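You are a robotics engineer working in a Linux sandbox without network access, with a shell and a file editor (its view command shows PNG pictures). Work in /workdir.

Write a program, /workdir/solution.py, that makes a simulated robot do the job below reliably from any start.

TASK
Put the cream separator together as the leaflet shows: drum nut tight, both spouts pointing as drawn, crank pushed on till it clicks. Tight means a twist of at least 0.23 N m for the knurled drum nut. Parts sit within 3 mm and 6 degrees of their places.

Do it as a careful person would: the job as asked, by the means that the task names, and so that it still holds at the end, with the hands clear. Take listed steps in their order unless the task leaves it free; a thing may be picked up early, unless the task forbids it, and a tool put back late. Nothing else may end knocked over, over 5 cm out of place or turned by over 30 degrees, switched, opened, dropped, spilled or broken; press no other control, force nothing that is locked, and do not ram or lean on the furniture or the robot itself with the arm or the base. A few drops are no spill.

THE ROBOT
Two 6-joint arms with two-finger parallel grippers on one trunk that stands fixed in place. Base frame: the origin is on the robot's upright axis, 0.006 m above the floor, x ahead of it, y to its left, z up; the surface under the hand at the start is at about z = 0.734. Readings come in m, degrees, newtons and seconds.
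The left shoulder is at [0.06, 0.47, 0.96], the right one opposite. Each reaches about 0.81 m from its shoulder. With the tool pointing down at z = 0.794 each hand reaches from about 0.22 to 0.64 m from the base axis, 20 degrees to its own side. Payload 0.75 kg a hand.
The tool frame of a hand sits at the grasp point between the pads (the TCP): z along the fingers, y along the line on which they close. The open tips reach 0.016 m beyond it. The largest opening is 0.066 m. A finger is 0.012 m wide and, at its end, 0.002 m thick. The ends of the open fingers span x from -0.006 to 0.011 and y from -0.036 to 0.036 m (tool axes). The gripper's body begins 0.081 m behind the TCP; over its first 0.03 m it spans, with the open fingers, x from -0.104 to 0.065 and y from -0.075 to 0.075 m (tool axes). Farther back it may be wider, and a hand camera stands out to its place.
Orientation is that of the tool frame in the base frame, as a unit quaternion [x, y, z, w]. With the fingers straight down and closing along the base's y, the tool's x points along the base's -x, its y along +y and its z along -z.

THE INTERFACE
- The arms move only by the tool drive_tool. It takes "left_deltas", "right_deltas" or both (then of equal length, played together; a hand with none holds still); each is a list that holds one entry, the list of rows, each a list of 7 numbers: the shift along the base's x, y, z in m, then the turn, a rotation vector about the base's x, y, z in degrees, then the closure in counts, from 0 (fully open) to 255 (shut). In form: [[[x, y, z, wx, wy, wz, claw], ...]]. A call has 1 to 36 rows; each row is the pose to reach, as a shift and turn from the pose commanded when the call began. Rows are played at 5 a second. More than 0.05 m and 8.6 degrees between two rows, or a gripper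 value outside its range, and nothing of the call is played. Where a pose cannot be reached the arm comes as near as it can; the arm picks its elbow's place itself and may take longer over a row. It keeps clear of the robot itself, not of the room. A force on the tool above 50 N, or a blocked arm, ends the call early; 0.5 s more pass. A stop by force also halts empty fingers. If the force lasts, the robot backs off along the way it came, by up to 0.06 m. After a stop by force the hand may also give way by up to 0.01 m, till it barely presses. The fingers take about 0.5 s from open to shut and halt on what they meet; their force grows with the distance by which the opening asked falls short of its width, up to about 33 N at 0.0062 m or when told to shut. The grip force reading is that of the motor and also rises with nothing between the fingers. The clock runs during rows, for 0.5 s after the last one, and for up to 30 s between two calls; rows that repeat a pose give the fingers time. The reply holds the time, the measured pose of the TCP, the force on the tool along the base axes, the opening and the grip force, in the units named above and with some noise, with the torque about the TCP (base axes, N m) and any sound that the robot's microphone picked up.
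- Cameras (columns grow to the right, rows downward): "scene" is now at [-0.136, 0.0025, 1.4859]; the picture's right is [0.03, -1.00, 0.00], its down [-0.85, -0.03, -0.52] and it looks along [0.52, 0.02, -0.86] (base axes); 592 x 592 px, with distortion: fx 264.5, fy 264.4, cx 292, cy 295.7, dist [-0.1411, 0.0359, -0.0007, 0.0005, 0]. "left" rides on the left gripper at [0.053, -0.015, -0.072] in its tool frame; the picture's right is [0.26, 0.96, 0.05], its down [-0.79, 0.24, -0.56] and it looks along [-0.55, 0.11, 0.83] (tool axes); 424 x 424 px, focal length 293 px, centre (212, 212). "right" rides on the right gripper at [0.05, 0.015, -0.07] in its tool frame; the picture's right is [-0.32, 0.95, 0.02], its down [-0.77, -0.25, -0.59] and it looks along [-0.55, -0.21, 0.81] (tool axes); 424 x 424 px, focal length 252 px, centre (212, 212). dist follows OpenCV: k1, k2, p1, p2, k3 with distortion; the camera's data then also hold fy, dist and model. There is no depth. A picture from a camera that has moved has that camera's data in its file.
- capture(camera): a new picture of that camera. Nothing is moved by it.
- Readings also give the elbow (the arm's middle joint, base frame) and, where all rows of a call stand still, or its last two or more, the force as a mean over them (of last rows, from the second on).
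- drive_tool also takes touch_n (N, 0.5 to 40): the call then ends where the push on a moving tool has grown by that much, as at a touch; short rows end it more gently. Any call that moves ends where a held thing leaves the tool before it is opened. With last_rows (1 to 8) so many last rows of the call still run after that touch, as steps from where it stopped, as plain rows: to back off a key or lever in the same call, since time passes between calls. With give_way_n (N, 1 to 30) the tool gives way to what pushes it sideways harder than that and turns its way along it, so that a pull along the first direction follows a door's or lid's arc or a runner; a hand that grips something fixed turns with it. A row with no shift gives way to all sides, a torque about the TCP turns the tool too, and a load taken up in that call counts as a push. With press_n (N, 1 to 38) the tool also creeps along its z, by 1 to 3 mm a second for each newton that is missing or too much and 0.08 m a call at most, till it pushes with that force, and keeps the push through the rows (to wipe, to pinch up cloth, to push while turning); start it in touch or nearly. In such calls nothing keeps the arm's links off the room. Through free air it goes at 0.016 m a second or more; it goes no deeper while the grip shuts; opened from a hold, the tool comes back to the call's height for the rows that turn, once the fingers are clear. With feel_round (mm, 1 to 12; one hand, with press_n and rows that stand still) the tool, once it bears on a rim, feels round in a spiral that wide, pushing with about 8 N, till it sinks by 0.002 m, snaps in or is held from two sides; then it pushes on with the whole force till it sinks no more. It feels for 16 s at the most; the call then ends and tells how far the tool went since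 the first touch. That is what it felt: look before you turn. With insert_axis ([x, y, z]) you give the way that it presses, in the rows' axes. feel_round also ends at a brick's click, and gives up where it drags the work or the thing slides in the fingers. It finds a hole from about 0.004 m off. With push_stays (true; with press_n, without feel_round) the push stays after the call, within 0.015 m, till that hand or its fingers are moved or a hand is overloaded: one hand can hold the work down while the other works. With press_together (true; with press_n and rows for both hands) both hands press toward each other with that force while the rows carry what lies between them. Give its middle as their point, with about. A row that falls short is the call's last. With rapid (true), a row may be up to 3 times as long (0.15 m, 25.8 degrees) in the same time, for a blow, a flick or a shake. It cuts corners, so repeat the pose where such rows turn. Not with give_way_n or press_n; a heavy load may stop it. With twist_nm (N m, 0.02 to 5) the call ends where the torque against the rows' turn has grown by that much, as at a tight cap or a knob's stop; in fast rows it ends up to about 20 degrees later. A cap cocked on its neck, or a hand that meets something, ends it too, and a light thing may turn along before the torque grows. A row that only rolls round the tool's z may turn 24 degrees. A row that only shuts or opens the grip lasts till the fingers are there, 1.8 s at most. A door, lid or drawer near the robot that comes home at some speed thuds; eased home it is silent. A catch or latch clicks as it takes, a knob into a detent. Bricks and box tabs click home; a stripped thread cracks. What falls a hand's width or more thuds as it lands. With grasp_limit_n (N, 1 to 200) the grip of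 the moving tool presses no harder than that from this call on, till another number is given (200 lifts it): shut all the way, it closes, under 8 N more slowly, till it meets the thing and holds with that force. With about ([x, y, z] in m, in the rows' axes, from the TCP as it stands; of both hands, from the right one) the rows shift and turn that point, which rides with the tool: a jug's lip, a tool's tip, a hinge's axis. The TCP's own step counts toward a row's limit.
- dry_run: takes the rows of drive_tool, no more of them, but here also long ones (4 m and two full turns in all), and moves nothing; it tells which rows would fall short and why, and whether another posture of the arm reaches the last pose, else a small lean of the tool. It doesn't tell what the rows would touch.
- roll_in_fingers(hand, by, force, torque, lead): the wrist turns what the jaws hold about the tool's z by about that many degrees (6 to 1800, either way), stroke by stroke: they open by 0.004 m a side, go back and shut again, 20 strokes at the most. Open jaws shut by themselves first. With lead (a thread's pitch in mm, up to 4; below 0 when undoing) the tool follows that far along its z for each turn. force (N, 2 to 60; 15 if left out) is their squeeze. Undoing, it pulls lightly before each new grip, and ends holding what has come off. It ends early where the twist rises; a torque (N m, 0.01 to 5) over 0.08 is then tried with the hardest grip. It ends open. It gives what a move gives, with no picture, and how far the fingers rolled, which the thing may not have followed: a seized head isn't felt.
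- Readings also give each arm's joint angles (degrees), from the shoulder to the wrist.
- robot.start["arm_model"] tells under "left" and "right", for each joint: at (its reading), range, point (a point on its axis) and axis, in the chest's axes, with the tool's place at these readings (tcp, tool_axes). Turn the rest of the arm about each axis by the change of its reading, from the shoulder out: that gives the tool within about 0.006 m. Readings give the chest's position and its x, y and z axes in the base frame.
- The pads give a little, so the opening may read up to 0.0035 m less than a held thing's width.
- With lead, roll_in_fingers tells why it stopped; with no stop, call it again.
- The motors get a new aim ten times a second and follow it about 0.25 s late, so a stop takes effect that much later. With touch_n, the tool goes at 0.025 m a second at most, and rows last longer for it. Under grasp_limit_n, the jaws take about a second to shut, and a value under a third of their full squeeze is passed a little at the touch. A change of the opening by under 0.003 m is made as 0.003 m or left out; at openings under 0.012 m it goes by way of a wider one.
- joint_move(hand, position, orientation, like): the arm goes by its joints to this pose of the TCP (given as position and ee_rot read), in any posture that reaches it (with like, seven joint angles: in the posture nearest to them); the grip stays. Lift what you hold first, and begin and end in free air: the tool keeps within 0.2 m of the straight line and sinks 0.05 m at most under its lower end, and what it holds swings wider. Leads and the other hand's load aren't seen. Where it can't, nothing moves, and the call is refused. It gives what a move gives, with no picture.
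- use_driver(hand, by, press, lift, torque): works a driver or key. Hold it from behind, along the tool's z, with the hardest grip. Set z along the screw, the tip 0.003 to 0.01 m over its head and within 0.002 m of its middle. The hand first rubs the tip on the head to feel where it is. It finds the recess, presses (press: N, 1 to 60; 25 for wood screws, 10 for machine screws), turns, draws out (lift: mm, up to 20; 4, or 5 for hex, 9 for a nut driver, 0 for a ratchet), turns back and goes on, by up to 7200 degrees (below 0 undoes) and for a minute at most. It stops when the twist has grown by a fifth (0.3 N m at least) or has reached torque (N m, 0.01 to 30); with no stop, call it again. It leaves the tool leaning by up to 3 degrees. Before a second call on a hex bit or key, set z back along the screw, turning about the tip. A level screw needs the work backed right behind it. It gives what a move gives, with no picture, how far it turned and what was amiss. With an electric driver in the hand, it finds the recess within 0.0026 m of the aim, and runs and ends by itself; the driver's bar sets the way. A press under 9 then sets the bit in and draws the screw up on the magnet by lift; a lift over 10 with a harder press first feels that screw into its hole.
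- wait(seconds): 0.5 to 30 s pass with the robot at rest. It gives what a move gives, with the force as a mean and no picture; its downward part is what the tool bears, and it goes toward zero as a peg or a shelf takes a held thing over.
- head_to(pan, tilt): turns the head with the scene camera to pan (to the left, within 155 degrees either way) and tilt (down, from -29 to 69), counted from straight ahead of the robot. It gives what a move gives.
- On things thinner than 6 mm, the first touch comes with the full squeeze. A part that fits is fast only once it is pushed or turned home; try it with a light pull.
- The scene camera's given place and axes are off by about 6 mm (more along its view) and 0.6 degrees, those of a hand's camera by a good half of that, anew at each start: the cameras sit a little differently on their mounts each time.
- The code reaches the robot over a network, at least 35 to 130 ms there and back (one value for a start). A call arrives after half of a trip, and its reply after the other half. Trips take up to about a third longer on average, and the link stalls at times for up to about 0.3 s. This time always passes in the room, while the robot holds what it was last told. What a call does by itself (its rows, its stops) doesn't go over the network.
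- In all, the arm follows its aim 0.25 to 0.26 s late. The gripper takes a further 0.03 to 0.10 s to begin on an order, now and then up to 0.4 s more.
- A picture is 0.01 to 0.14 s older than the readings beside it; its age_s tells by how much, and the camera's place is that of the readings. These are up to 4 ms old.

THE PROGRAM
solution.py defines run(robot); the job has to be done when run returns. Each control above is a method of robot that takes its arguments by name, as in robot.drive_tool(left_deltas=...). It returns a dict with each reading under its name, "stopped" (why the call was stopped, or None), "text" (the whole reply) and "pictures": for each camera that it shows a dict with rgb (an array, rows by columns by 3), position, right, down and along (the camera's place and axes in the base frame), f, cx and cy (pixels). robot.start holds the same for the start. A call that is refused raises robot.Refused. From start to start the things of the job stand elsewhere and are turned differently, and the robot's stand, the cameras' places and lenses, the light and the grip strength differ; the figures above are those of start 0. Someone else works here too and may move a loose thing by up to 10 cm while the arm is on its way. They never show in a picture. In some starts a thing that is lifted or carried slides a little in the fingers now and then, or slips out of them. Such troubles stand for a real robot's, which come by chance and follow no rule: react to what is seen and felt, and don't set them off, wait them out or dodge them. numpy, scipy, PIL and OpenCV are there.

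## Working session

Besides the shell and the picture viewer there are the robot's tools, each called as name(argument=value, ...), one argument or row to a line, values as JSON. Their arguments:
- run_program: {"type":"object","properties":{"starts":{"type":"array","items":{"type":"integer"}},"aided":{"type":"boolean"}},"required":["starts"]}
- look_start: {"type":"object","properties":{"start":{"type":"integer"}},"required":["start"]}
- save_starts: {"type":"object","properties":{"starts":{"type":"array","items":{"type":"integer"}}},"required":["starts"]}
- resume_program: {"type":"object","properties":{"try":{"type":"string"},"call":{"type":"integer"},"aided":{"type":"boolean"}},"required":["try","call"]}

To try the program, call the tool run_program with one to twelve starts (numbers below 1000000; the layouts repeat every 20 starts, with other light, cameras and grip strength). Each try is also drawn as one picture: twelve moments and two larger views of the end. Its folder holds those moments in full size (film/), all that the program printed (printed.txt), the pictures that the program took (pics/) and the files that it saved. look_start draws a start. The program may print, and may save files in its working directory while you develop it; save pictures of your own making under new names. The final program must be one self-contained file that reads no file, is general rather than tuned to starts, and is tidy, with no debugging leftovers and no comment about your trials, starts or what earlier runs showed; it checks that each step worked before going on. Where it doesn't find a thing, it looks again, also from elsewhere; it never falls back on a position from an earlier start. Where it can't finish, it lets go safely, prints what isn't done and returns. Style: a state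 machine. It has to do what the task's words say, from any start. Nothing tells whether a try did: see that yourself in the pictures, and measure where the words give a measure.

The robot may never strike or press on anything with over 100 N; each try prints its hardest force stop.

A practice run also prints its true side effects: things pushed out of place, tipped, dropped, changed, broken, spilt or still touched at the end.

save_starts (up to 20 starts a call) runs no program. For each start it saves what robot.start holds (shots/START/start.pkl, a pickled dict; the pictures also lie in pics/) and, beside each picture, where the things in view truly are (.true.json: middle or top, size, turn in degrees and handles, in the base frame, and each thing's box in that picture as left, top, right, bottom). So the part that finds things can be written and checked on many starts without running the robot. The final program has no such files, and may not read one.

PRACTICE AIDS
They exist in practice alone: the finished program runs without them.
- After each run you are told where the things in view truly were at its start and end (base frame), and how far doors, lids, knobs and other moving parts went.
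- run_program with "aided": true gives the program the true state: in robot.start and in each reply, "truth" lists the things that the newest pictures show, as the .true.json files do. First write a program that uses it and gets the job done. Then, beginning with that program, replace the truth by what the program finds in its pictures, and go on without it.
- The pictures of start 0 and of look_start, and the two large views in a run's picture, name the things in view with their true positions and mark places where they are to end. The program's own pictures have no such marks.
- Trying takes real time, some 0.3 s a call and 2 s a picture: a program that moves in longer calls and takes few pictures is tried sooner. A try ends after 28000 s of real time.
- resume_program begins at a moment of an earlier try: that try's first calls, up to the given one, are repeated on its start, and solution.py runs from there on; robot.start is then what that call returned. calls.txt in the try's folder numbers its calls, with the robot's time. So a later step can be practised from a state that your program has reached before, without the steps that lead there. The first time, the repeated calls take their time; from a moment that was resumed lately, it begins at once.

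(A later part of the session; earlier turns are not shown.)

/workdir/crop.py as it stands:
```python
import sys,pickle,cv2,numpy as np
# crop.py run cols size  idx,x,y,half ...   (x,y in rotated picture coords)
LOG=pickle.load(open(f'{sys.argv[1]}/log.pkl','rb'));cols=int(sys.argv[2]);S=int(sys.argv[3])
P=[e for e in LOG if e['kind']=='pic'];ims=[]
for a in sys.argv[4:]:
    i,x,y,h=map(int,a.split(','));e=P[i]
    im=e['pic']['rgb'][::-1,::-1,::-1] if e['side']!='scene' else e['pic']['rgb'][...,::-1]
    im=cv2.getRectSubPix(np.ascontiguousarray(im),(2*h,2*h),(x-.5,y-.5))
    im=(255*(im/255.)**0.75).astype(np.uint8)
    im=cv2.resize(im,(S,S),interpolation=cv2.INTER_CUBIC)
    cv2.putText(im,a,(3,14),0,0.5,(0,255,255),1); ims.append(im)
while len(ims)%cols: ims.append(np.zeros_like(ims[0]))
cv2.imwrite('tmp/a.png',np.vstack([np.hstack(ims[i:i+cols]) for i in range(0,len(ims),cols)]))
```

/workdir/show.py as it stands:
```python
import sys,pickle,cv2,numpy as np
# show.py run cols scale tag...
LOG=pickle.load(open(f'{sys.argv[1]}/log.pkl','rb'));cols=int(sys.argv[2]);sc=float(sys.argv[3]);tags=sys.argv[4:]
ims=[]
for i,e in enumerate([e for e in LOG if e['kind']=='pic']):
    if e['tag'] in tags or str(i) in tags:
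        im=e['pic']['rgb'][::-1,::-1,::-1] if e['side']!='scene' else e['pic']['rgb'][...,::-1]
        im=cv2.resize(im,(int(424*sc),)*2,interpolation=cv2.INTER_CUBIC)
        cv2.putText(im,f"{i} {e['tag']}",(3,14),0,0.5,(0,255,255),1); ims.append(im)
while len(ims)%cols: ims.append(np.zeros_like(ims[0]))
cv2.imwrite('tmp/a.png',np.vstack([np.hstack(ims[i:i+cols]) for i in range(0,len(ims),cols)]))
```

View /workdir/tmp/a.png

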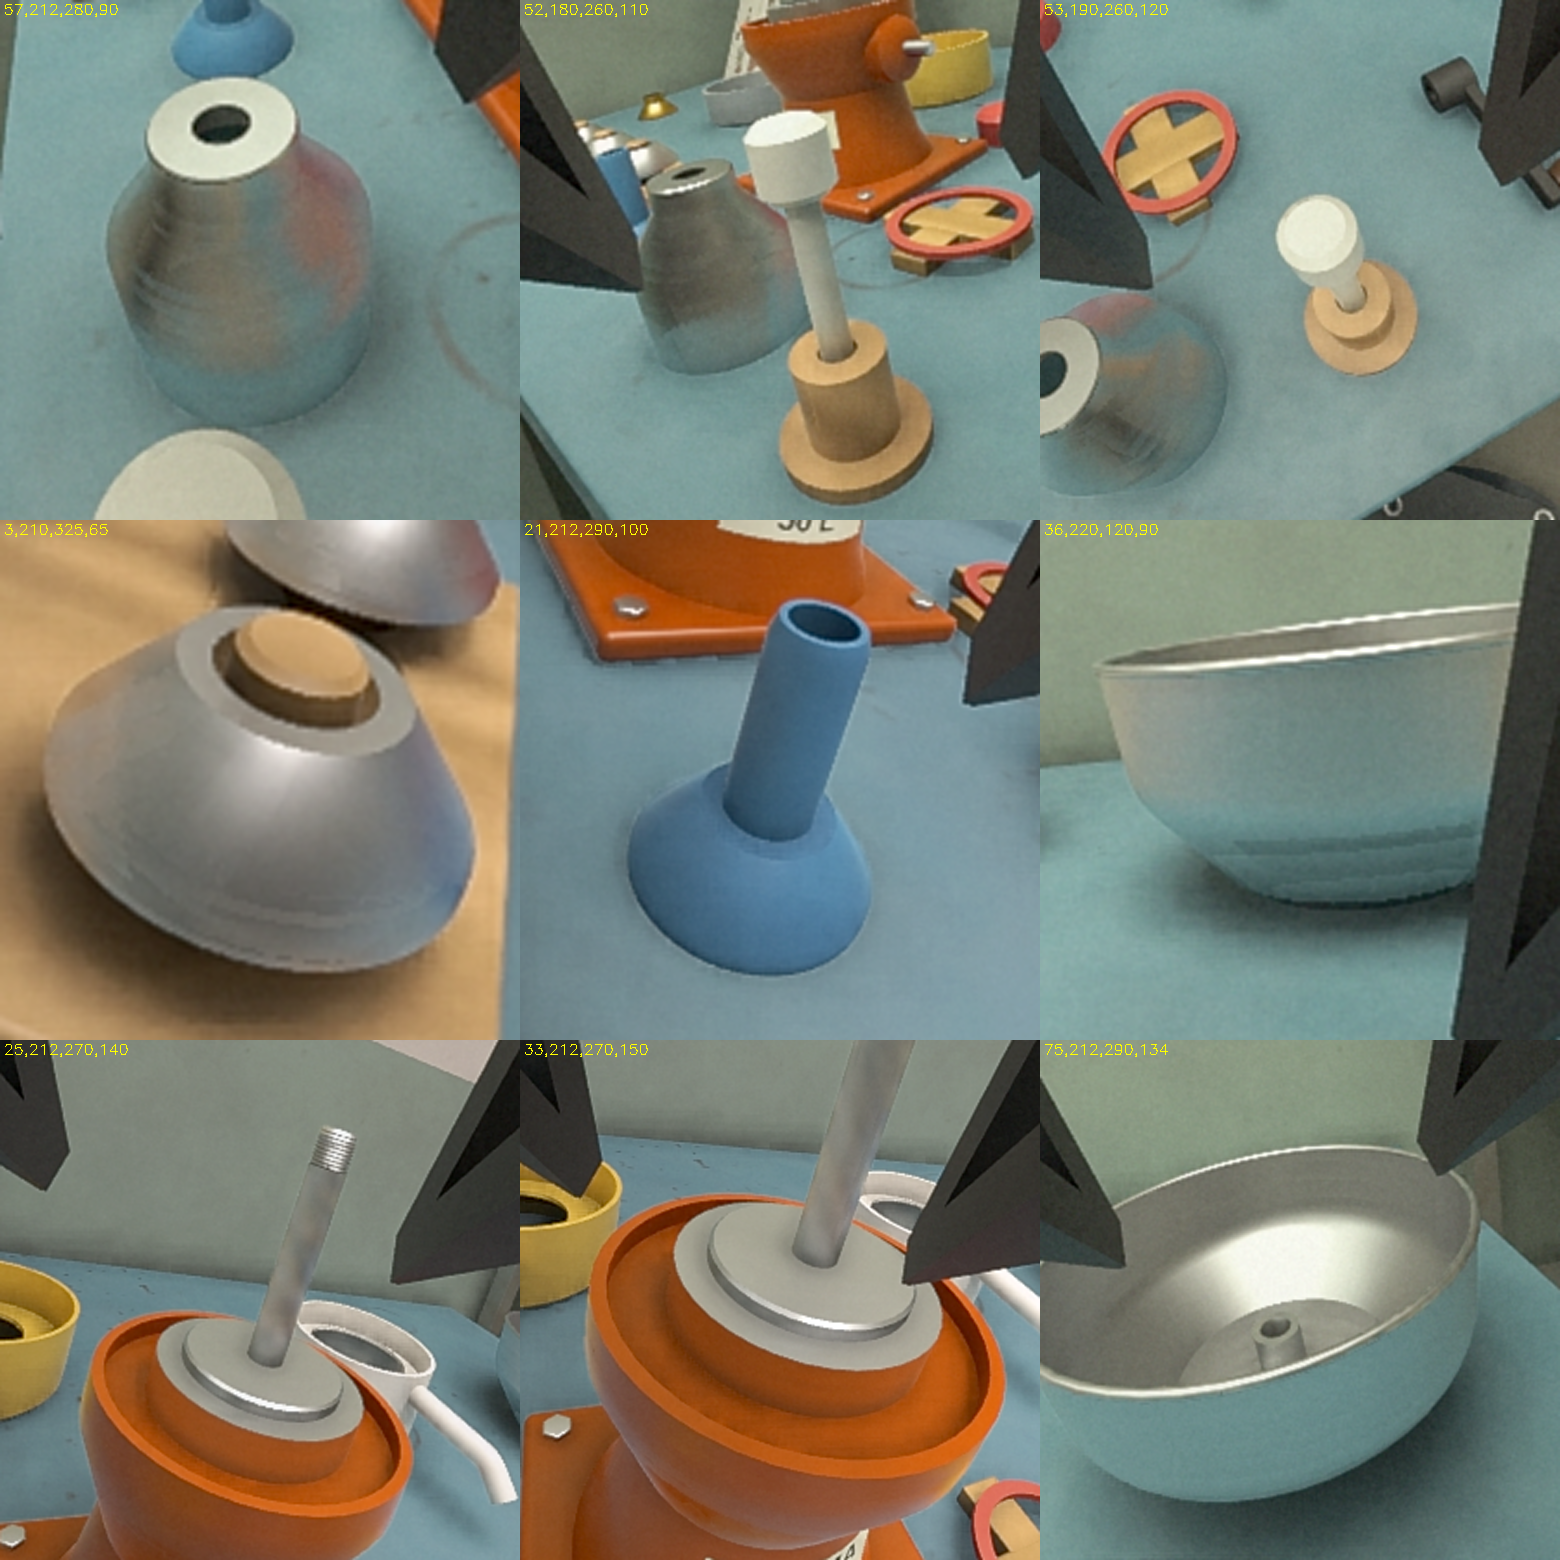

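```bash
cd /workdir; python3 - <<'E'
import pickle,numpy as np,cv2
from scipy.spatial.transform import Rotation as Rot
ims=[]
for s in range(20):
    d=pickle.load(open(f'shots/{s}/start.pkl','rb'));o=[]
    for side in('left','right'):
        R=Rot.from_quat(d[side+'_ee_rot']).as_matrix();p=d['pictures'][side]
        o+= [np.round(R.T@(p['position']-d[side+'_position'])*1e3,0),np.round(R.T@p['along'],2),np.round(R.T@p['right'],2)]
        if s<12 and (s%2==(side=='left')): ims.append((255*(p['rgb'][::-1,::-1,::-1]/255.)**.7).astype(np.uint8))
    print(s,*o)
cv2.imwrite('tmp/a.png',np.vstack([np.hstack(ims[i:i+4]) for i in range(0,12,4)]))
E
```

```text
0 [ 53. -14. -72.] [-0.55  0.11  0.83] [0.26 0.96 0.05] [ 50.  16. -70.] [-0.55 -0.21  0.81] [-0.32  0.95  0.02]
1 [ 48. -13. -73.] [-0.57  0.11  0.81] [ 0.17  0.99 -0.02] [ 52.  18. -70.] [-0.53 -0.17  0.83] [-0.34  0.94 -0.03]
2 [ 49. -15. -72.] [-0.56  0.12  0.82] [0.27 0.96 0.04] [ 47.  15. -68.] [-0.61 -0.19  0.77] [-0.29  0.96  0.01]
3 [ 52. -13. -73.] [-0.57  0.17  0.8 ] [ 0.24  0.97 -0.03] [ 51.  10. -69.] [-0.52 -0.16  0.84] [-0.3   0.95 -0.01]
4 [ 53. -13. -72.] [-0.65  0.1   0.75] [0.22 0.97 0.06] [ 52.  19. -69.] [-0.58 -0.18  0.79] [-0.31  0.95 -0.01]
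5 [ 45. -14. -69.] [-0.55  0.12  0.82] [0.22 0.97 0.  ] [ 55.  14. -73.] [-0.61 -0.22  0.76] [-0.29  0.96  0.04]
6 [ 48. -18. -71.] [-0.64  0.16  0.75] [ 0.21  0.98 -0.03] [ 58.  16. -73.] [-0.52 -0.14  0.84] [-0.19  0.98  0.04]
7 [ 48. -15. -72.] [-0.53  0.19  0.83] [0.35 0.94 0.01] [ 48.  16. -68.] [-0.6  -0.18  0.78] [-0.34  0.94 -0.05]
8 [ 46. -15. -71.] [-0.54  0.09  0.84] [0.29 0.95 0.08] [ 48.  18. -70.] [-0.59 -0.17  0.79] [-0.33  0.94 -0.05]
9 [ 56. -11. -71.] [-0.58  0.2   0.79] [ 0.26  0.96 -0.06] [ 49.  11. -68.] [-0.64 -0.15  0.76] [-0.19  0.98  0.04]
10 [ 47. -13. -69.] [-0.55  0.16  0.82] [ 0.25  0.97 -0.03] [ 49.  10. -68.] [-0.52 -0.19  0.83] [-0.28  0.96  0.05]
11 [ 57. -13. -72.] [-0.53  0.2   0.82] [ 0.29  0.96 -0.05] [ 52.  17. -72.] [-0.55 -0.12  0.83] [-0.21  0.98  0.01]
12 [ 54. -16. -70.] [-0.52  0.1   0.85] [0.22 0.98 0.02] [ 51.  16. -68.] [-0.58 -0.11  0.81] [-0.25  0.97 -0.05]
13 [ 51. -13. -70.] [-0.62  0.11  0.77] [0.19 0.98 0.01] [ 54.  19. -70.] [-0.55 -0.13  0.82] [-0.21  0.98  0.02]
14 [ 49. -10. -70.] [-0.65  0.12  0.75] [0.19 0.98 0.02] [ 55.  19. -74.] [-0.62 -0.15  0.77] [-0.22  0.98  0.01]
15 [ 53. -15. -68.] [-0.55  0.14  0.82] [0.3  0.95 0.04] [ 50.  13. -72.] [-0.55 -0.13  0.82] [-0.19  0.98  0.02]
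16 [ 47. -12. -68.] [-0.62  0.1   0.78] [ 0.14  0.99 -0.02] [ 50.  19. -69.] [-0.63 -0.11  0.77] [-0.2   0.98 -0.03]
17 [ 51. -14. -67.] [-0.61  0.22  0.77] [ 0.26  0.96 -0.07] [ 47.  19. -71.] [-0.62 -0.19  0.76] [-0.26  0.96  0.03]
18 [ 49. -13. -69.] [-0.54  0.08  0.83] [0.29 0.95 0.1 ] [ 52.  16. -74.] [-0.61 -0.15  0.78] [-0.17  0.98  0.06]
19 [ 51.  -7. -73.] [-0.62  0.23  0.75] [ 0.34  0.94 -0.01] [ 52.  12. -74.] [-0.55 -0.17  0.82] [-0.3   0.95 -0.  ]
```

View /workdir/tmp/a.png

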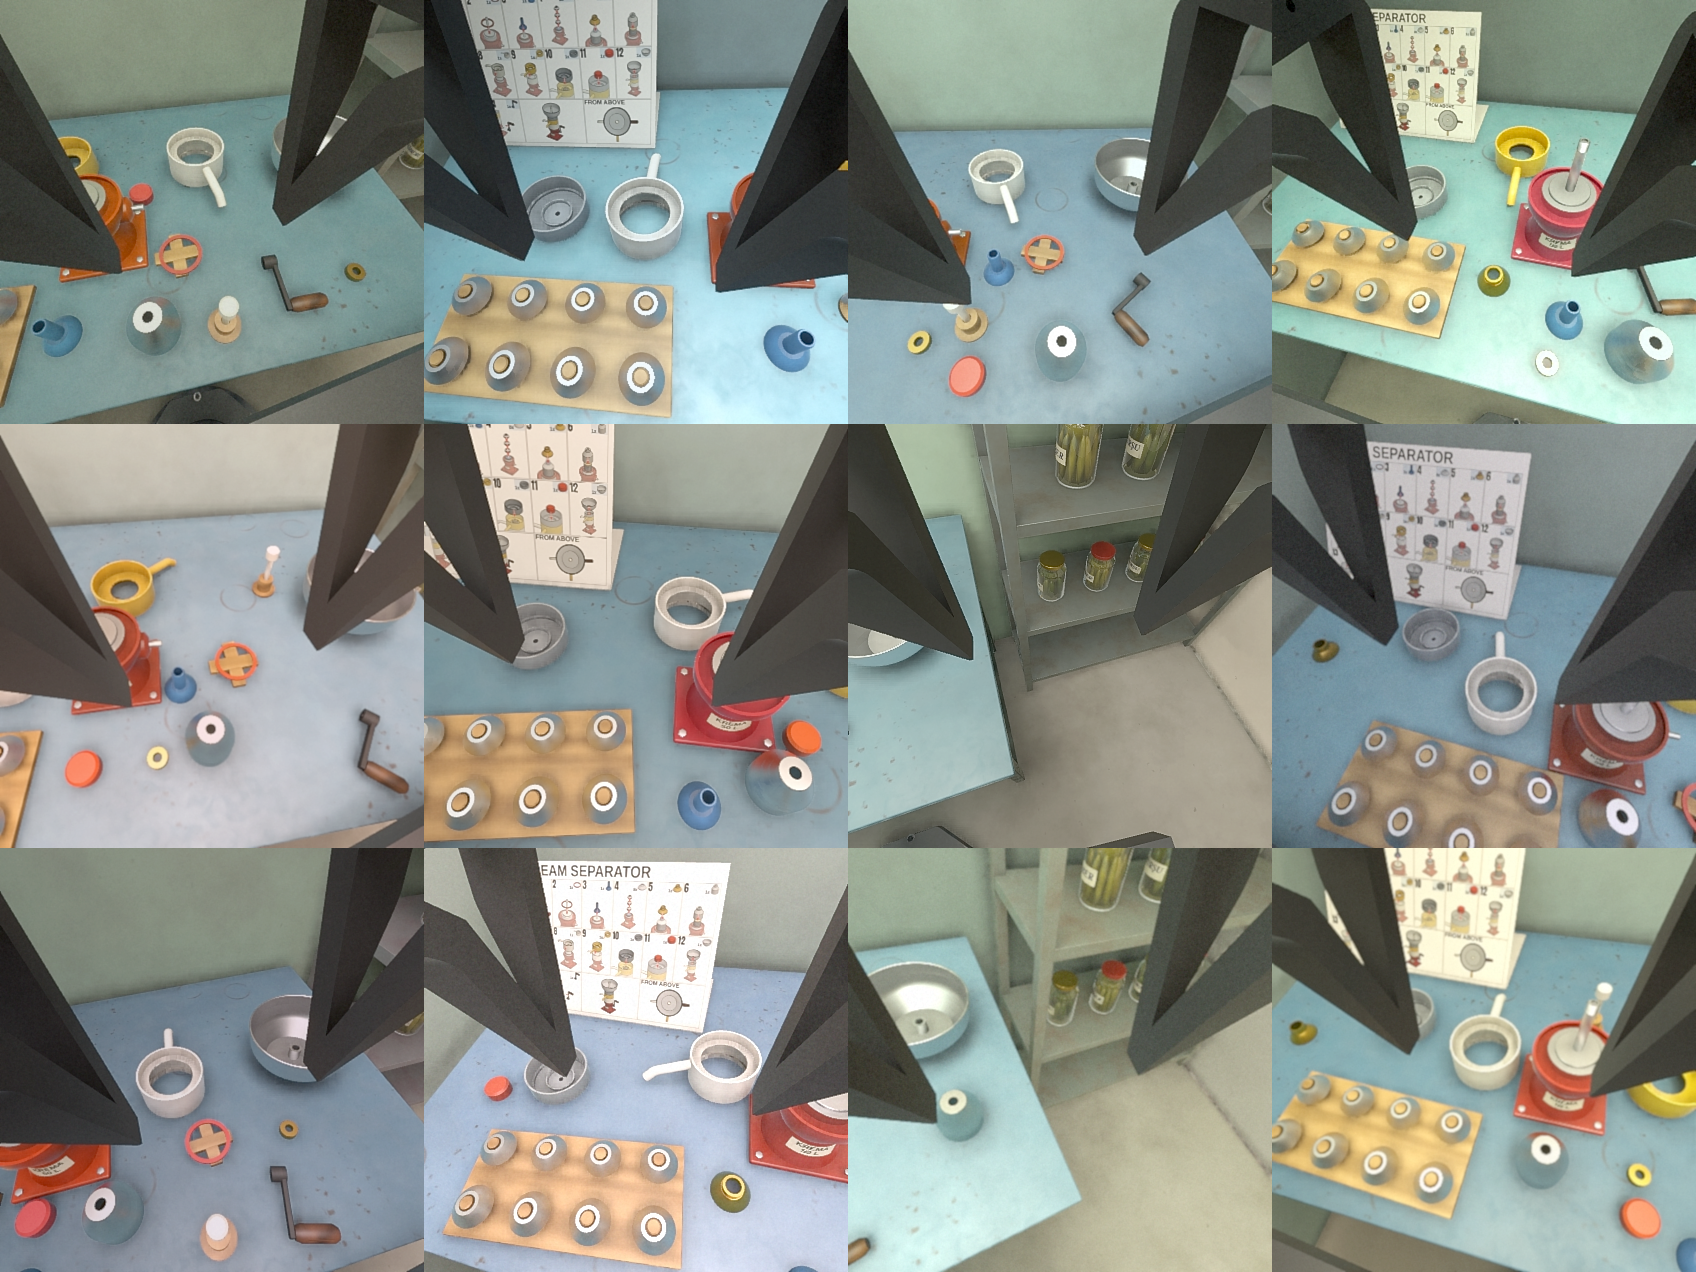

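```bash
cd /workdir; mkdir -p src dev
cat > src/a_head.py <<'E'
"""Puts a cream separator together with two arms, guided by the hand cameras."""
import cv2
import numpy as np
from scipy.spatial import ConvexHull
from scipy.spatial.transform import Rotation

MM = 0.001
X, Y, Z = np.eye(3)


# ---------------------------------------------------------------- geometry

def unit(v):
    v = np.asarray(v, float)
    return v / (np.linalg.norm(v, axis=-1, keepdims=True) + 1e-12)


def spin(vector):
    """Rotation matrix of a rotation vector in radians."""
    return cv2.Rodrigues(np.asarray(vector, float))[0]


def turn(axis, degrees):
    return spin(unit(axis) * np.radians(degrees))


def rotvec(matrix):
    return Rotation.from_matrix(matrix).as_rotvec()


def between(a, b):
    """The smallest rotation that takes direction a to direction b."""
    a, b = unit(a), unit(b)
    axis = np.cross(a, b)
    return spin(unit(axis) * np.arctan2(np.linalg.norm(axis), a @ b))


def angle(a, b):
    return float(np.degrees(np.arccos(np.clip(unit(a) @ unit(b), -1, 1))))


def heading(v):
    return float(np.degrees(np.arctan2(v[1], v[0])))


def wrap(degrees):
    return (degrees + 180.0) % 360.0 - 180.0


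class Pose:
    """A rigid transform."""

    def __init__(self, p=(0, 0, 0), R=None):
        self.p = np.array(p, float)
        self.R = np.eye(3) if R is None else np.array(R, float)

    def __matmul__(self, other):
        return Pose(self.p + self.R @ other.p, self.R @ other.R)

    def __call__(self, points):
        return np.asarray(points, float) @ self.R.T + self.p

    def inv(self):
        return Pose(-self.R.T @ self.p, self.R.T)

    def shifted(self, by):
        return Pose(self.p + by, self.R)

    def turned(self, R, about=None):
        about = self.p if about is None else about
        return Pose(about + R @ (self.p - about), R @ self.R)

    def towards(self, other, share):
        return Pose(self.p + share * (other.p - self.p), spin(share * rotvec(other.R @ self.R.T)) @ self.R)

    @property
    def axis(self):
        return self.R[:, 2]
E
cat > dev/ba.py <<'E'
# offline shape bundle adjustment (development tool)
import sys,pickle,json
sys.path.insert(0,'/workdir/src')
from a_head import *
import scipy.sparse as sp, scipy.sparse.linalg as spl
class Lathe:
    def __init__(s,prof,origin=(0,0,0),axis=Z,soft=(),fix=()):
        s.th=np.r_[np.array(prof,float).ravel(),origin]*MM; s.th0=s.th.copy()
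        s.F=between(Z,axis); s.soft=soft; s.fix=fix
    @property
    def v(s): return s.th[:-3].reshape(-1,2)
    @property
    def o(s): return s.th[-3:]
    def outline(s,eye,step):
        e=(eye-s.o)@s.F; rho=np.hypot(e[0],e[1]); ph0=np.arctan2(e[1],e[0])
        v=s.v; d=np.diff(v,axis=0); n=unit(np.c_[d[:,1],-d[:,0]]); m=len(d)
        I=[];Tt=[];PH=[];K=[]
        closed=np.allclose(s.th0[:2],s.th0[-5:-3])
        def facing(j,ph): return n[j,0]*(rho*np.cos(ph-ph0)-v[j,0])+n[j,1]*(e[2]-v[j,1])>0
        for i in range(m+(0 if closed else 1)):
            if v[i,0]<1e-3: continue
            k=int(np.clip(2*np.pi*v[i,0]/step,12,150)); ph=np.arange(k)*2*np.pi/k
            a=facing((i-1)%m if closed else max(i-1,0),ph); b=facing(min(i,m-1),ph)
            ok=(a!=b) if i in s.soft else (a|b)
            I+=[i]*ok.sum();Tt+=[0]*ok.sum();PH+=list(ph[ok]);K+=[0]*ok.sum()
        for j in range(m):
            if abs(n[j,0])<1e-3: continue
            c=(n[j,0]*v[j,0]+n[j,1]*(v[j,1]-e[2]))/(n[j,0]*rho)
            if abs(c)>=1: continue
            k=int(np.linalg.norm(d[j])/step+.5)
            for sg in(1,-1):
                I+=[j]*k;Tt+=list((np.arange(k)+.5)/max(k,1));PH+=[ph0+sg*np.arccos(c)]*k;K+=[1]*k
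        I=np.array(I,int);t=np.array(Tt,float);ph=np.array(PH);K=np.array(K)
        J=np.minimum(I+1,m); rad=np.c_[np.cos(ph),np.sin(ph),0*ph]@s.F.T; ax=s.F[:,2]
        B=np.zeros((len(I),3,len(s.th)));ar=np.arange(len(I))
        B[ar,:,2*I]+=rad*(1-t)[:,None];B[ar,:,2*J]+=rad*t[:,None];B[ar,:,2*I+1]+=ax*(1-t)[:,None];B[ar,:,2*J+1]+=ax*t[:,None];B[:,:,-3:]=np.eye(3)
        dd=d[np.minimum(I,m-1)]
        T=np.where(K[:,None]==1,unit(rad*dd[:,:1]+ax*dd[:,1:]),np.cross(ax,rad))
        return B@s.th,T,B
    def blocks(s,P,eye,gap=0.0012):
        e=(eye-s.o)@s.F; p=(P-s.o)@s.F; u=unit(e-p); L=np.linalg.norm(e-p,axis=1)[:,None]
        v=s.v; d=np.diff(v,axis=0); r0,z0=v[:-1].T; dr,dz=d.T; dz=np.where(abs(dz)<1e-5,1e-5,dz)
        k=dr/dz; a0=r0+k*(p[:,2:]-z0); a1=k*u[:,2:]
        A=(u[:,:2]**2).sum(1)[:,None]-a1**2; Bq=(u[:,:2]*p[:,:2]).sum(1)[:,None]-a0*a1; C=(p[:,:2]**2).sum(1)[:,None]-a0**2
        D=Bq*Bq-A*C; sq=np.sqrt(np.maximum(D,0)); hit=np.zeros(len(p),bool)
        for sg in(1,-1):
            t=(-Bq+sg*sq)/np.where(abs(A)<1e-14,1e-14,A); w=(p[:,2:]+t*u[:,2:]-z0)/dz
            hit|=((D>0)&(t>gap)&(t<L)&(w>=0)&(w<=1)).any(1)
        return hit
    def show(s): return str([tuple(map(float,np.round(x,1))) for x in s.v/MM])+' o='+str(np.round(s.o/MM,1))
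class Box:
    def __init__(s,lo,hi,fix=()): s.th=np.r_[lo,hi]*MM*1.; s.th0=s.th.copy(); s.fix=fix
    def outline(s,eye,step):
        b=s.th.reshape(2,3);Bs=[];T=[]
        for a in range(3):
            i,j=(a+1)%3,(a+2)%3
            for u in(0,1):
                for w in(0,1):
                    if not((eye[i]-b[u,i])*(u-.5)>0 or (eye[j]-b[w,j])*(w-.5)>0): continue
                    k=int((b[1,a]-b[0,a])/step+.5)
                    for t in (np.arange(k)+.5)/max(k,1):
                        B=np.zeros((3,6));B[a,a]=1-t;B[a,3+a]=t;B[i,3*u+i]=1;B[j,3*w+j]=1;Bs.append(B);T.append(np.eye(3)[a])
        B=np.array(Bs).reshape(-1,3,6);return B@s.th,np.array(T).reshape(-1,3),B
    def blocks(s,P,eye,gap=0.0012):
        u=unit(eye-P)+1e-12;t=(s.th.reshape(2,1,3)-P)/u;t0=t.min(0).max(1);t1=t.max(0).min(1)
        return (t1>t0+1e-5)&(t1>gap)&(t0<np.linalg.norm(eye-P,axis=1))
    def show(s): return 'box '+str(np.round(s.th/MM,1))
class Obj:
    def __init__(s,name,p,yaw=0,known=False): s.name=name;s.p=np.array(p,float);s.p0=s.p.copy();s.R=turn(Z,yaw);s.known=known
class Cam:
    def __init__(s,e):
        p=e['pic'];s.e=e;s.rgb=p['rgb'];s.f=p['f'];s.c=np.array([p['cx'],p['cy']])-.5
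        s.p=np.array(p['position']);s.R=Rotation.from_matrix(np.array([p['right'],p['down'],p['along']]).T).as_matrix();s.p0=s.p.copy();s.R0=s.R.copy()
        s.im=cv2.GaussianBlur(np.sqrt(s.rgb.astype(np.float32)/255+.02),(0,0),.6)
    def proj(s,P):
        c=(P-s.p)@s.R;return c[:,:2]/np.maximum(c[:,2:],1e-3)*s.f+s.c,c
def samples(cam,objs,SH,S,px=4):
    out=[]
    for oi,o in enumerate(objs):
        uv,c=cam.proj(o.p[None]+[0,0,.04])
        dist=np.linalg.norm(c)
        if c[0,2]<-.1 or dist>.6: continue
        eye=(cam.p-o.p)@o.R/S
        for pi,pc in enumerate(SH[o.name]):
            P,T,B=pc.outline(eye,dist*px/cam.f)
            if not len(P): continue
            W=P@o.R.T*S+o.p; uv,c=cam.proj(W)
            ok=(c[:,2]>.02)&(uv>4).all(1)&(uv<419).all(1)
            q=np.clip(np.round(uv).astype(int),0,423); ok&=~cam.mask[q[:,1],q[:,0]]
            if not ok.any(): continue
            for o2 in objs:
                if angle(o2.p-cam.p,o.p-cam.p)>60 and o2 is not o: continue
                for p2 in SH[o2.name]:
                    if ok.any(): ok[ok]=~p2.blocks((W[ok]-o2.p)@o2.R/S,(cam.p-o2.p)@o2.R/S)
            if not ok.any(): continue
            t=unit(cam.proj(W[ok]+1e-4*T[ok]@o.R.T)[0]-uv[ok])
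            out.append(dict(o=oi,pc=pi,W=W[ok],uv=uv[ok],n=t[:,::-1]*[1,-1],B=B[ok],c=c[ok]))
    return out
def edges(cam,uv,n,reach):
    k=np.arange(-2*reach-2,2*reach+3)*.5;t=n[:,::-1]*[1,-1];acc=0
    for a in(-1.5,0,1.5):
        q=(uv[:,None]+k[None,:,None]*n[:,None]+a*t[:,None]).astype(np.float32)
        acc=acc+cv2.remap(cam.im,q[...,0],q[...,1],cv2.INTER_CUBIC,borderMode=cv2.BORDER_REPLICATE)/3
    g=np.linalg.norm(acc[:,2:]-acc[:,:-2],axis=2);k=k[2:-2];l,m,r=g[:,:-2],g[:,1:-1],g[:,2:]
    sc=np.where((m>=l)&(m>r),m/(m+.03),0)*np.exp(-.5*(k/(.6*reach))**2)
    j=sc.argmax(1);a=np.arange(len(j));l,m,r=l[a,j],m[a,j],r[a,j]
    return k[j]+.25*(l-r)/np.minimum(l-2*m+r,-1e-9),np.where(sc[a,j]>0,np.clip((m-.008)/.03,0,1),0)
def draw(cam,sm,sc=2):
    im=cv2.resize((255*(cam.rgb[...,::-1]/255.)**.8).astype(np.uint8),None,fx=sc,fy=sc,interpolation=cv2.INTER_CUBIC)
    for s in sm:
        for u in s['uv']: cv2.circle(im,tuple(np.round(((u+.5)*sc-.5)*16).astype(int)),14,(0,255,0),-1,cv2.LINE_AA,4)
    return im[::-1,::-1].copy()
def camjac(cam,s):
    c=s['c'];n=s['n']
    g=np.c_[n,-(n*c[:,:2]).sum(1)/c[:,2]]*(cam.f/c[:,2:])@cam.R.T   # d(normal px)/dW
    return g,np.c_[-g,-np.cross(s['W']-cam.p,g)]
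def fitcam(cam,objs,SH,S,reaches=(8,6,4,3,3,2)):
    for reach in reaches:
        sm=samples(cam,objs,SH,S)
        if not sm: return 0
        A={k:np.concatenate([s[k] for s in sm]) for k in('W','uv','n','c')}
        d,w=edges(cam,A['uv'],A['n'],reach);J=camjac(cam,A)[1];x=np.zeros(6)
        pr=np.r_[[1/.003]*3,[1/.03]*3]**2;x0=np.r_[cam.p0-cam.p,rotvec(cam.R0@cam.R.T)]
        for it in range(5):
            ww=w/(1+((d-J@x)/(.25*reach))**2)**2;x=np.linalg.solve(J.T@(J*ww[:,None])+np.diag(pr)*.1,J.T@(ww*d)+pr*x0*.1)
        cam.p=cam.p+x[:3];cam.R=spin(x[3:])@cam.R
    return (w*(abs(d-J@x)<1)).mean()
def load(runs):
    cams=[]
    for r in runs: cams+=[Cam(e) for e in pickle.load(open(r+'/log.pkl','rb')) if e['kind']=='pic' and e['side']!='scene']
    for side in('left','right'):
        cs=[c for c in cams if c.e['side']==side]
        if not cs: continue
        m=np.percentile(np.array([c.rgb.max(2) for c in cs]),80,axis=0)<70
        m=cv2.dilate(m.astype(np.uint8),np.ones((7,7)))>0
        for c in cs: c.mask=m
    return cams
def mont(ims,cols,out='/workdir/tmp/a.png'):
    ims=list(ims)
    while len(ims)%cols: ims.append(np.zeros_like(ims[0]))
    cv2.imwrite(out,np.vstack([np.hstack(ims[i:i+cols]) for i in range(0,len(ims),cols)]))
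E
cat > dev/init0.py <<'E'
from ba import *
S=1.057;ZT=.7344
SH=dict(
ring=[Lathe([(32,0),(39,0),(39,4),(32,4),(32,0)])],
disc=[Lathe([(11.5,15),(29,0),(29,4),(16.5,18.5),(11.5,18.5),(11.5,15)],soft=(0,2))],
carrier=[Lathe([(8,0),(29,0),(15,17),(10.5,17),(10.5,60),(9,67),(8,67),(8,0)],soft=(4,))],
brass=[Lathe([(11.5,15),(29,0),(29,4),(16.5,18.5),(15,18.5),(15,29.5),(11.5,29.5),(11.5,15)],soft=(0,2))],
cover=[Lathe([(8,0),(38,0),(38,42),(18,70),(18,78),(7.5,78),(8,0)],soft=(2,3))],
chamber=[Lathe([(0,0),(62,0),(62,42),(58.5,42),(58.5,12),(0,12)],soft=(4,))],
white=[Lathe([(0,0),(62,0),(62,70),(58.5,70),(58.5,40),(0,40)],soft=(4,))],
yellow=[Lathe([(0,0),(62,0),(62,56),(58.5,56),(58.5,30),(0,30)],soft=(4,))],
float=[Lathe([(0,0),(24,0),(24,22),(21,25),(0,25)])],
body=[Lathe([(0,10),(55,10),(45,60),(62,115),(62,130),(58,130),(58,122),(40,122),(40,140),(31,140),(31,145),(7,145),(7,232),(0,232)],soft=(3,)),Box([-75,-75,0],[75,75,10])],
)
objs=[]
for t in json.load(open('/workdir/shots/0/pics/000_scene.true.json'))['things']:
    nm={'rubber sealing ring':'ring','disc carrier':'carrier','cone disc':'disc','brass top disc':'brass','drum cover':'cover','white milk spout':'white','yellow cream spout':'yellow','float chamber':'chamber','red float':'float'}[t['name']]
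    p=np.array(t['centre']);p[2]=max(t['foot_top_z'][0],ZT);yaw=0
    if nm in('white','yellow'): yaw=t['yaw']-90;p-=turn(Z,yaw)@X*.043*S
    objs.append(Obj(nm,p,yaw,True))
objs.append(Obj('body',[.527,.043,ZT],-5))
if __name__=='__main__':
    cams=load(['/workdir/runs/005_start0','/workdir/runs/004_start0'])
    mont([draw(cams[i],samples(cams[i],objs,SH,S),1.2) for i in(1,20,29,78,79,83,66,89,90)],3)
E
cd dev; time python3 init0.py
```

```text
real	0m1.661s
user	0m1.489s
sys	0m0.323s
```

View /workdir/tmp/a.png

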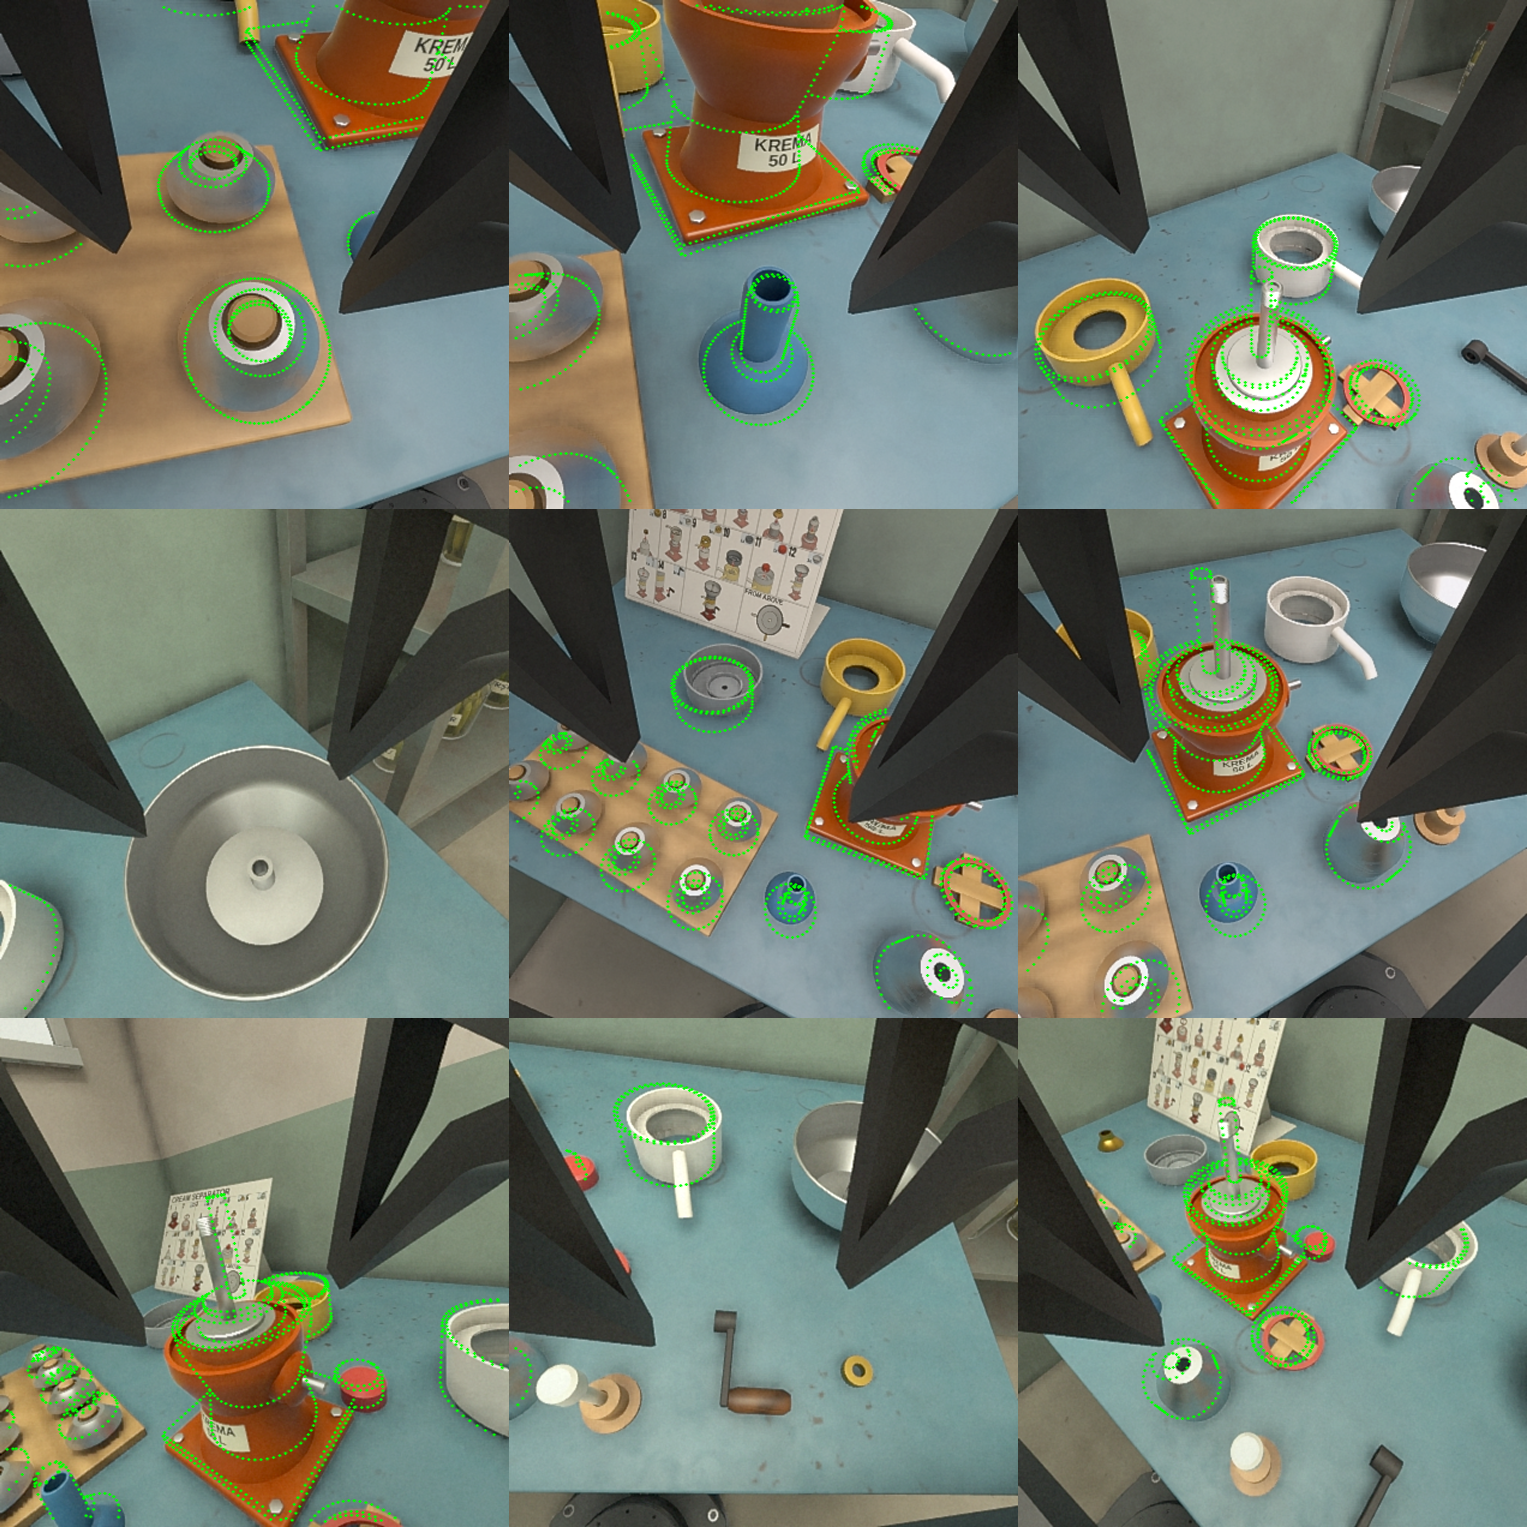

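```bash
cd /workdir/dev; cat >> ba.py <<'E'
def orimaps(cam,spread=2.0):
    im=cv2.GaussianBlur(cam.im,(0,0),.6)
    gx=cv2.Sobel(im,cv2.CV_32F,1,0)/8;gy=cv2.Sobel(im,cv2.CV_32F,0,1)/8
    a=(gx*gx-gy*gy).sum(2);b=2*(gx*gy).sum(2);m=np.hypot(a,b)
    k=1/(m+.015**2)
    return cv2.GaussianBlur(np.dstack([a*k,b*k]),(0,0),spread)
def coarse(cam,objs,SH,S,rng=4.5):
    sm=samples(cam,objs,SH,S,px=8)
    if not sm: return 0
    A={k:np.concatenate([s[k] for s in sm]) for k in('W','uv','n','c')};M=orimaps(cam);n=A['n'];e=np.c_[n[:,0]**2-n[:,1]**2,2*n[:,0]*n[:,1]]
    g=np.arange(-rng,rng+.1,.5);V=np.radians(np.array([(a,b,c) for a in g for b in g for c in np.arange(-rng+.5,rng,1)]))
    c=np.einsum('kij,ni->knj',Rotation.from_rotvec(V).as_matrix(),A['c']);q=(c[...,:2]/c[...,2:]*cam.f+cam.c).astype(np.float32)
    sc=(cv2.remap(M,q[...,0],q[...,1],cv2.INTER_LINEAR)*e).sum(2).mean(1)
    cam.R=cam.R@spin(V[sc.argmax()]);return sc.max()
E
cat > s1.py <<'E'
from init0 import *
cams=load(['/workdir/runs/005_start0','/workdir/runs/004_start0'])
ob=[o for o in objs if o.name!='body']
for i,c in enumerate(cams):
    a=coarse(c,ob,SH,S);q=fitcam(c,ob,SH,S,(5,4,3,3,2,2));c.q=q
    sm=samples(c,ob,SH,S);c.nobj=sum(len(s['uv'])>25 for s in sm)
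    r=c.e['r'];side=c.e['side'];tp=np.array(r[side+'_position']);dR=c.R@c.R0.T
    if q>.6 and c.nobj>2: print(i,side[0],c.nobj,round(q,2),np.round(np.degrees(rotvec(dR)),1),np.round((c.p+dR@(tp-c.p0)-tp)*1e3,1),np.round(np.delete(r[side+'_joint angles'],2)))
pickle.dump([(c.p,c.R,c.q,c.nobj) for c in cams],open('cams1.pkl','wb'))
E
time python3 s1.py
```

```text
0 l 4 0.78 [0.1 0.7 4.1] [-5.1 -1.   2.6] [39. 24. 97.  0. 74. -2.]
1 l 3 0.71 [-0.5  1.7  4.4] [-3.6 -0.4  1.6] [ 38.  16. 115.   1.  51.  -2.]
2 l 7 0.69 [-1.1  2.2  4.2] [-2.1  0.8 -0.4] [ 38.   2. 140.   8.  14. -11.]
3 l 9 0.73 [-2.1  1.   3.9] [ 0.7  3.  -1.4] [ 65.   1. 152. -92.  33. 138.]
4 l 5 0.77 [-0.1  1.   4.1] [-3.5  2.8  1.4] [ 39.  13. 113.   1.  55. -61.]
15 l 3 0.65 [-3.1  2.   2.6] [-0.6  4.2 -3.1] [27. 48. 44.  1. 67. -1.]
19 l 5 0.62 [-0.3  2.4  3.8] [-1.7  1.2  1.6] [48. 33. 75.  1. 82. -1.]
22 l 6 0.71 [-0.5  2.2  4.1] [-0.7 -3.4  0.6] [ 49.  13. 108.  -0.  49.  60.]
23 l 4 0.64 [-2.4  2.   2.2] [-2.6  7.  -5.1] [42. 30. 50.  1. 84. -1.]
24 l 4 0.62 [-1.5  2.1  3.7] [-4.7 -1.8 -3.9] [42. 18. 82.  2. 52. -2.]
25 l 3 0.63 [-2.3  2.7  2.3] [ 1.   2.8 -5.8] [ 41.   7. 113.  11.  12. -12.]
26 l 5 0.68 [-1.2  2.4  2.5] [ 0.5  3.4 -2.8] [ 40.  29.  54.   2.  79. -63.]
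27 l 6 0.76 [-0.8  2.4  2.6] [ 5.3  2.4 -0.3] [  41.   36.   40.    1.   86. -121.]
28 l 6 0.75 [-1.5  1.9  2.9] [ 3.7  1.3 -0.1] [  43.   22.   70.   -1.   62. -164.]
29 l 5 0.67 [-0.8  2.7  2.1] [ 1.6  0.2 -0.2] [ 40.  26.  47.   2.  92. -22.]
30 l 3 0.63 [-1.2  1.9  3.1] [-7.8 -2.6 -0.2] [42. 37. 43.  1. 77. -2.]
31 l 3 0.63 [-2.2  2.4  2.5] [-2.9  1.5 -5.3] [41. 20. 84.  4. 34. -4.]
39 r 3 0.78 [ 2.  -0.6 -0.1] [-3.7 -2.1  3.9] [ 38.   5. 126.   1.  48.  -1.]
42 r 3 0.79 [ 2.3 -0.6 -0.1] [-3.5 -0.8  2.1] [ 38.  12. 114.   1.  62.  -0.]
45 r 4 0.82 [ 1.1 -1.6 -0.4] [ 3.3 -1.1  1.3] [ 24.   3. 131.  17.  44. -72.]
46 r 5 0.85 [ 0.7 -1.9 -0.9] [ 1.8 -3.6  2.5] [ 24.  17. 120.  27.  38. -83.]
49 r 3 0.72 [ 2.6 -0.1 -0.1] [-2.5 -1.8  3.4] [ 35.  26. 102.   1.  60.  -1.]
50 r 7 0.75 [ 1.7 -0.2  0.2] [-4.3  3.4  0.8] [56. 16. 93.  1. 79.  0.]
51 r 5 0.77 [ 1.7 -0.9 -0.3] [-4.6  0.4  2.5] [ 55.  -1. 126.   1.  38.  -1.]
52 r 3 0.83 [ 1.4 -1.2 -0.9] [-1.6 -3.5  3.5] [ 56.  -7. 149.   8.   2.  -8.]
53 r 3 0.72 [1.4 0.4 0.2] [-3.8  3.5  8.5] [ 54.   7. 107.   8.  59.  64.]
54 r 10 0.74 [2.  0.3 0.3] [-3.7  2.2  3.2] [60. 38. 59.  1. 91. -0.]
55 r 3 0.69 [ 1.3 -0.1  0.8] [-3.3  3.2  4. ] [ 61.  29.  84.  -7.  64. -66.]
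56 r 3 0.63 [1.2 0.3 0.2] [-1.4  7.2  5.3] [  59.   27.   87.   -5.   53. -147.]
57 r 7 0.76 [ 1.6 -1.2 -0.7] [-2.2  0.3  4.8] [ 50.  18. 100.  16.  51. -48.]
58 r 5 0.71 [2.  1.1 0.2] [-0.6  1.6  4.9] [45. 50. 52.  1. 86. -0.]
59 r 5 0.65 [ 1.4 -0.5 -0.9] [-2.6 -0.9  5.5] [ 45.  28. 103.   2.  29.  -2.]
61 r 4 0.61 [ 1.4 -1.2 -0.5] [-2.6  3.   1.4] [44. 35. 70.  1. 53. -1.]
64 r 5 0.63 [ 1.9 -0.4  0.2] [-1.  -0.2  2.8] [45. 30. 77.  1. 53. -1.]
65 r 8 0.8 [ 3.3 -1.4  0.9] [-0.1  3.  11.6] [ 49.  49.  16.   1. 103.   0.]
66 r 7 0.74 [ 1.7 -0.7 -0.2] [-2.2 -0.4  3.5] [49. 12. 99.  2. 34. -1.]
67 r 3 0.67 [ 1.7 -0.5 -0.6] [-2.7  2.7  2.5] [40. 48. 53. -3. 63. 12.]
71 r 3 0.68 [ 0.7 -0.3  0.1] [3.6 4.6 6.6] [ 23.  29.  75.   4.  45. 154.]
79 l 9 0.9 [-0.7  1.8  2.9] [-2.8 -1.9  0.9] [ 50.   9.  68.   0. 104.  50.]
80 r 4 0.81 [1.5 0.4 0.9] [-4.8  6.2  4.6] [ 60.  18.  56.   0. 108.  60.]
81 l 9 0.84 [-1.   1.1  3.4] [-3.9 -3.2  1.1] [ 15. -14. 116.   1.  88.  -1.]
82 l 8 0.83 [-0.   0.9  3.4] [-6.2  0.7  1.4] [ 42.   1. 101.   1.  89. -30.]
83 l 7 0.79 [0.1 2.  3. ] [-4.3 -1.3  2.4] [51. 14. 73.  1. 93. -0.]
84 l 8 0.77 [-0.8  1.4  2.7] [-1.9  2.9 -1.3] [ 26.  29.  49.   1. 103. -70.]
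85 l 11 0.81 [-1.4  0.2  3.4] [-1.1  3.4  1.3] [   9.   13.   86.   -0.   74. -140.]
86 l 5 0.83 [-1.8  1.5  3.4] [-1.2 -0.9  1.9] [ 9. 17. 79.  1. 84. -1.]
90 r 4 0.78 [ 1.7 -0.4  0.3] [-5.8  3.8  4.1] [51. 14. 72.  1. 94. -0.]
91 r 5 0.79 [ 1.6 -1.4  0.9] [-0.3  3.4  0.4] [ 26.  30.  49.   1. 103. -70.]
92 r 4 0.82 [ 1.4 -2.3 -0.4] [-6.3 -1.   5.2] [   9.   13.   86.   -1.   74. -140.]
real	0m16.556s
user	0m16.360s
sys	0m0.560s
```

```bash
cd /workdir/dev; cat > s2.py <<'E'
from init0 import *
cams=load(['/workdir/runs/005_start0','/workdir/runs/004_start0'])
for c,(p,R,q,n) in zip(cams,pickle.load(open('cams1.pkl','rb'))): c.p,c.R,c.q,c.nobj=p,R,q,n
def tri(*obs):
    A=np.zeros((3,3));b=np.zeros(3)
    for i,x,y in obs:
        c=cams[i];d=unit(c.R@np.r_[(np.array([423-x,423-y])-c.c)/c.f,1]);M=np.eye(3)-np.outer(d,d);A+=M;b+=M@c.p
    return np.linalg.solve(A,b)
def onz(i,x,y,z):
    c=cams[i];d=c.R@np.r_[(np.array([423-x,423-y])-c.c)/c.f,1];return c.p+d*(z-c.p[2])/d[2]
def vote(idx,xy,rmax,zmax,res=.5,spread=.7,z0=-3):
    r=np.arange(2,rmax,res)*MM*S;z=np.arange(z0,zmax,res)*MM*S+ZT;acc=0
    Rr,Zz=np.meshgrid(r,z)
    for i in idx:
        c=cams[i];M=orimaps(c,spread)
        for ph in np.arange(48)*2*np.pi/48:
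            W=np.c_[xy[0]+Rr.ravel()*np.cos(ph),xy[1]+Rr.ravel()*np.sin(ph),Zz.ravel()];uv=c.proj(W)[0]
            t=unit(c.proj(W+1e-4*np.array([-np.sin(ph),np.cos(ph),0]))[0]-uv);e=-np.c_[t[:,0]**2-t[:,1]**2,2*t[:,0]*t[:,1]]
            q=uv.astype(np.float32).reshape(*Rr.shape,2)
            acc=acc+(cv2.remap(M,q[...,0],q[...,1],cv2.INTER_LINEAR)*e.reshape(*Rr.shape,2)).sum(2)
    return acc/len(idx)/48
if __name__=='__main__':
    print('spindle top',tri((29,1699/1.1-3*424-(-424)+0*0-0,0),(83,167,59)) if 0 else tri((83,167,59),(84,224,71),(91,175,71)))
    print('spindle foot',tri((83,168,138),(84,219,143),(91,179,137)))
    print('nut',onz(39,892/1.1-424,403/1.1,ZT+.014))
    print('plug top',tri((90,190,361),(92,210,75)),'stand',onz(90,198,375,ZT+.003))
    print('tank',tri((92,194,398),(84,230,25)))
    for n,(x,y) in dict(hub_in=(670,243),hub_out=(707,254),arm_end=(634,361),handle_tip=(738,408)).items(): print(n,onz(39,x/1.1-424,y/1.1,ZT+.012))
    print('shaft tip',tri((61,711/1.1-424,1249/1.1-848),(66,297/1.1,1735/1.1-1272)))
    print('corners',[onz(83,x,y,ZT+.01) for x,y in((143,258),(236,215),(111,188))])
E
python3 s2.py
```

```text
spindle top [0.5114845  0.04405037 0.97290745]
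spindle foot [0.5080527  0.04266278 0.87816352]
nut [ 0.30642511 -0.38710609  0.7484    ]
plug top [ 0.29264626 -0.12684131  0.85112127] stand [ 0.29173663 -0.12918565  0.7374    ]
tank [ 0.5555377  -0.44418638  0.8075436 ]
hub_in [ 0.37337731 -0.22570108  0.7464    ]
hub_out [ 0.37205506 -0.25833212  0.7464    ]
arm_end [ 0.28146385 -0.23881022  0.7464    ]
handle_tip [ 0.27746583 -0.30657951  0.7464    ]
shaft tip [ 0.49227966 -0.04863803  0.8453881 ]
corners [array([0.45104565, 0.12662552, 0.7444    ]), array([ 0.44150495, -0.02626709,  0.7444    ]), array([0.58330118, 0.11622677, 0.7444    ])]
```

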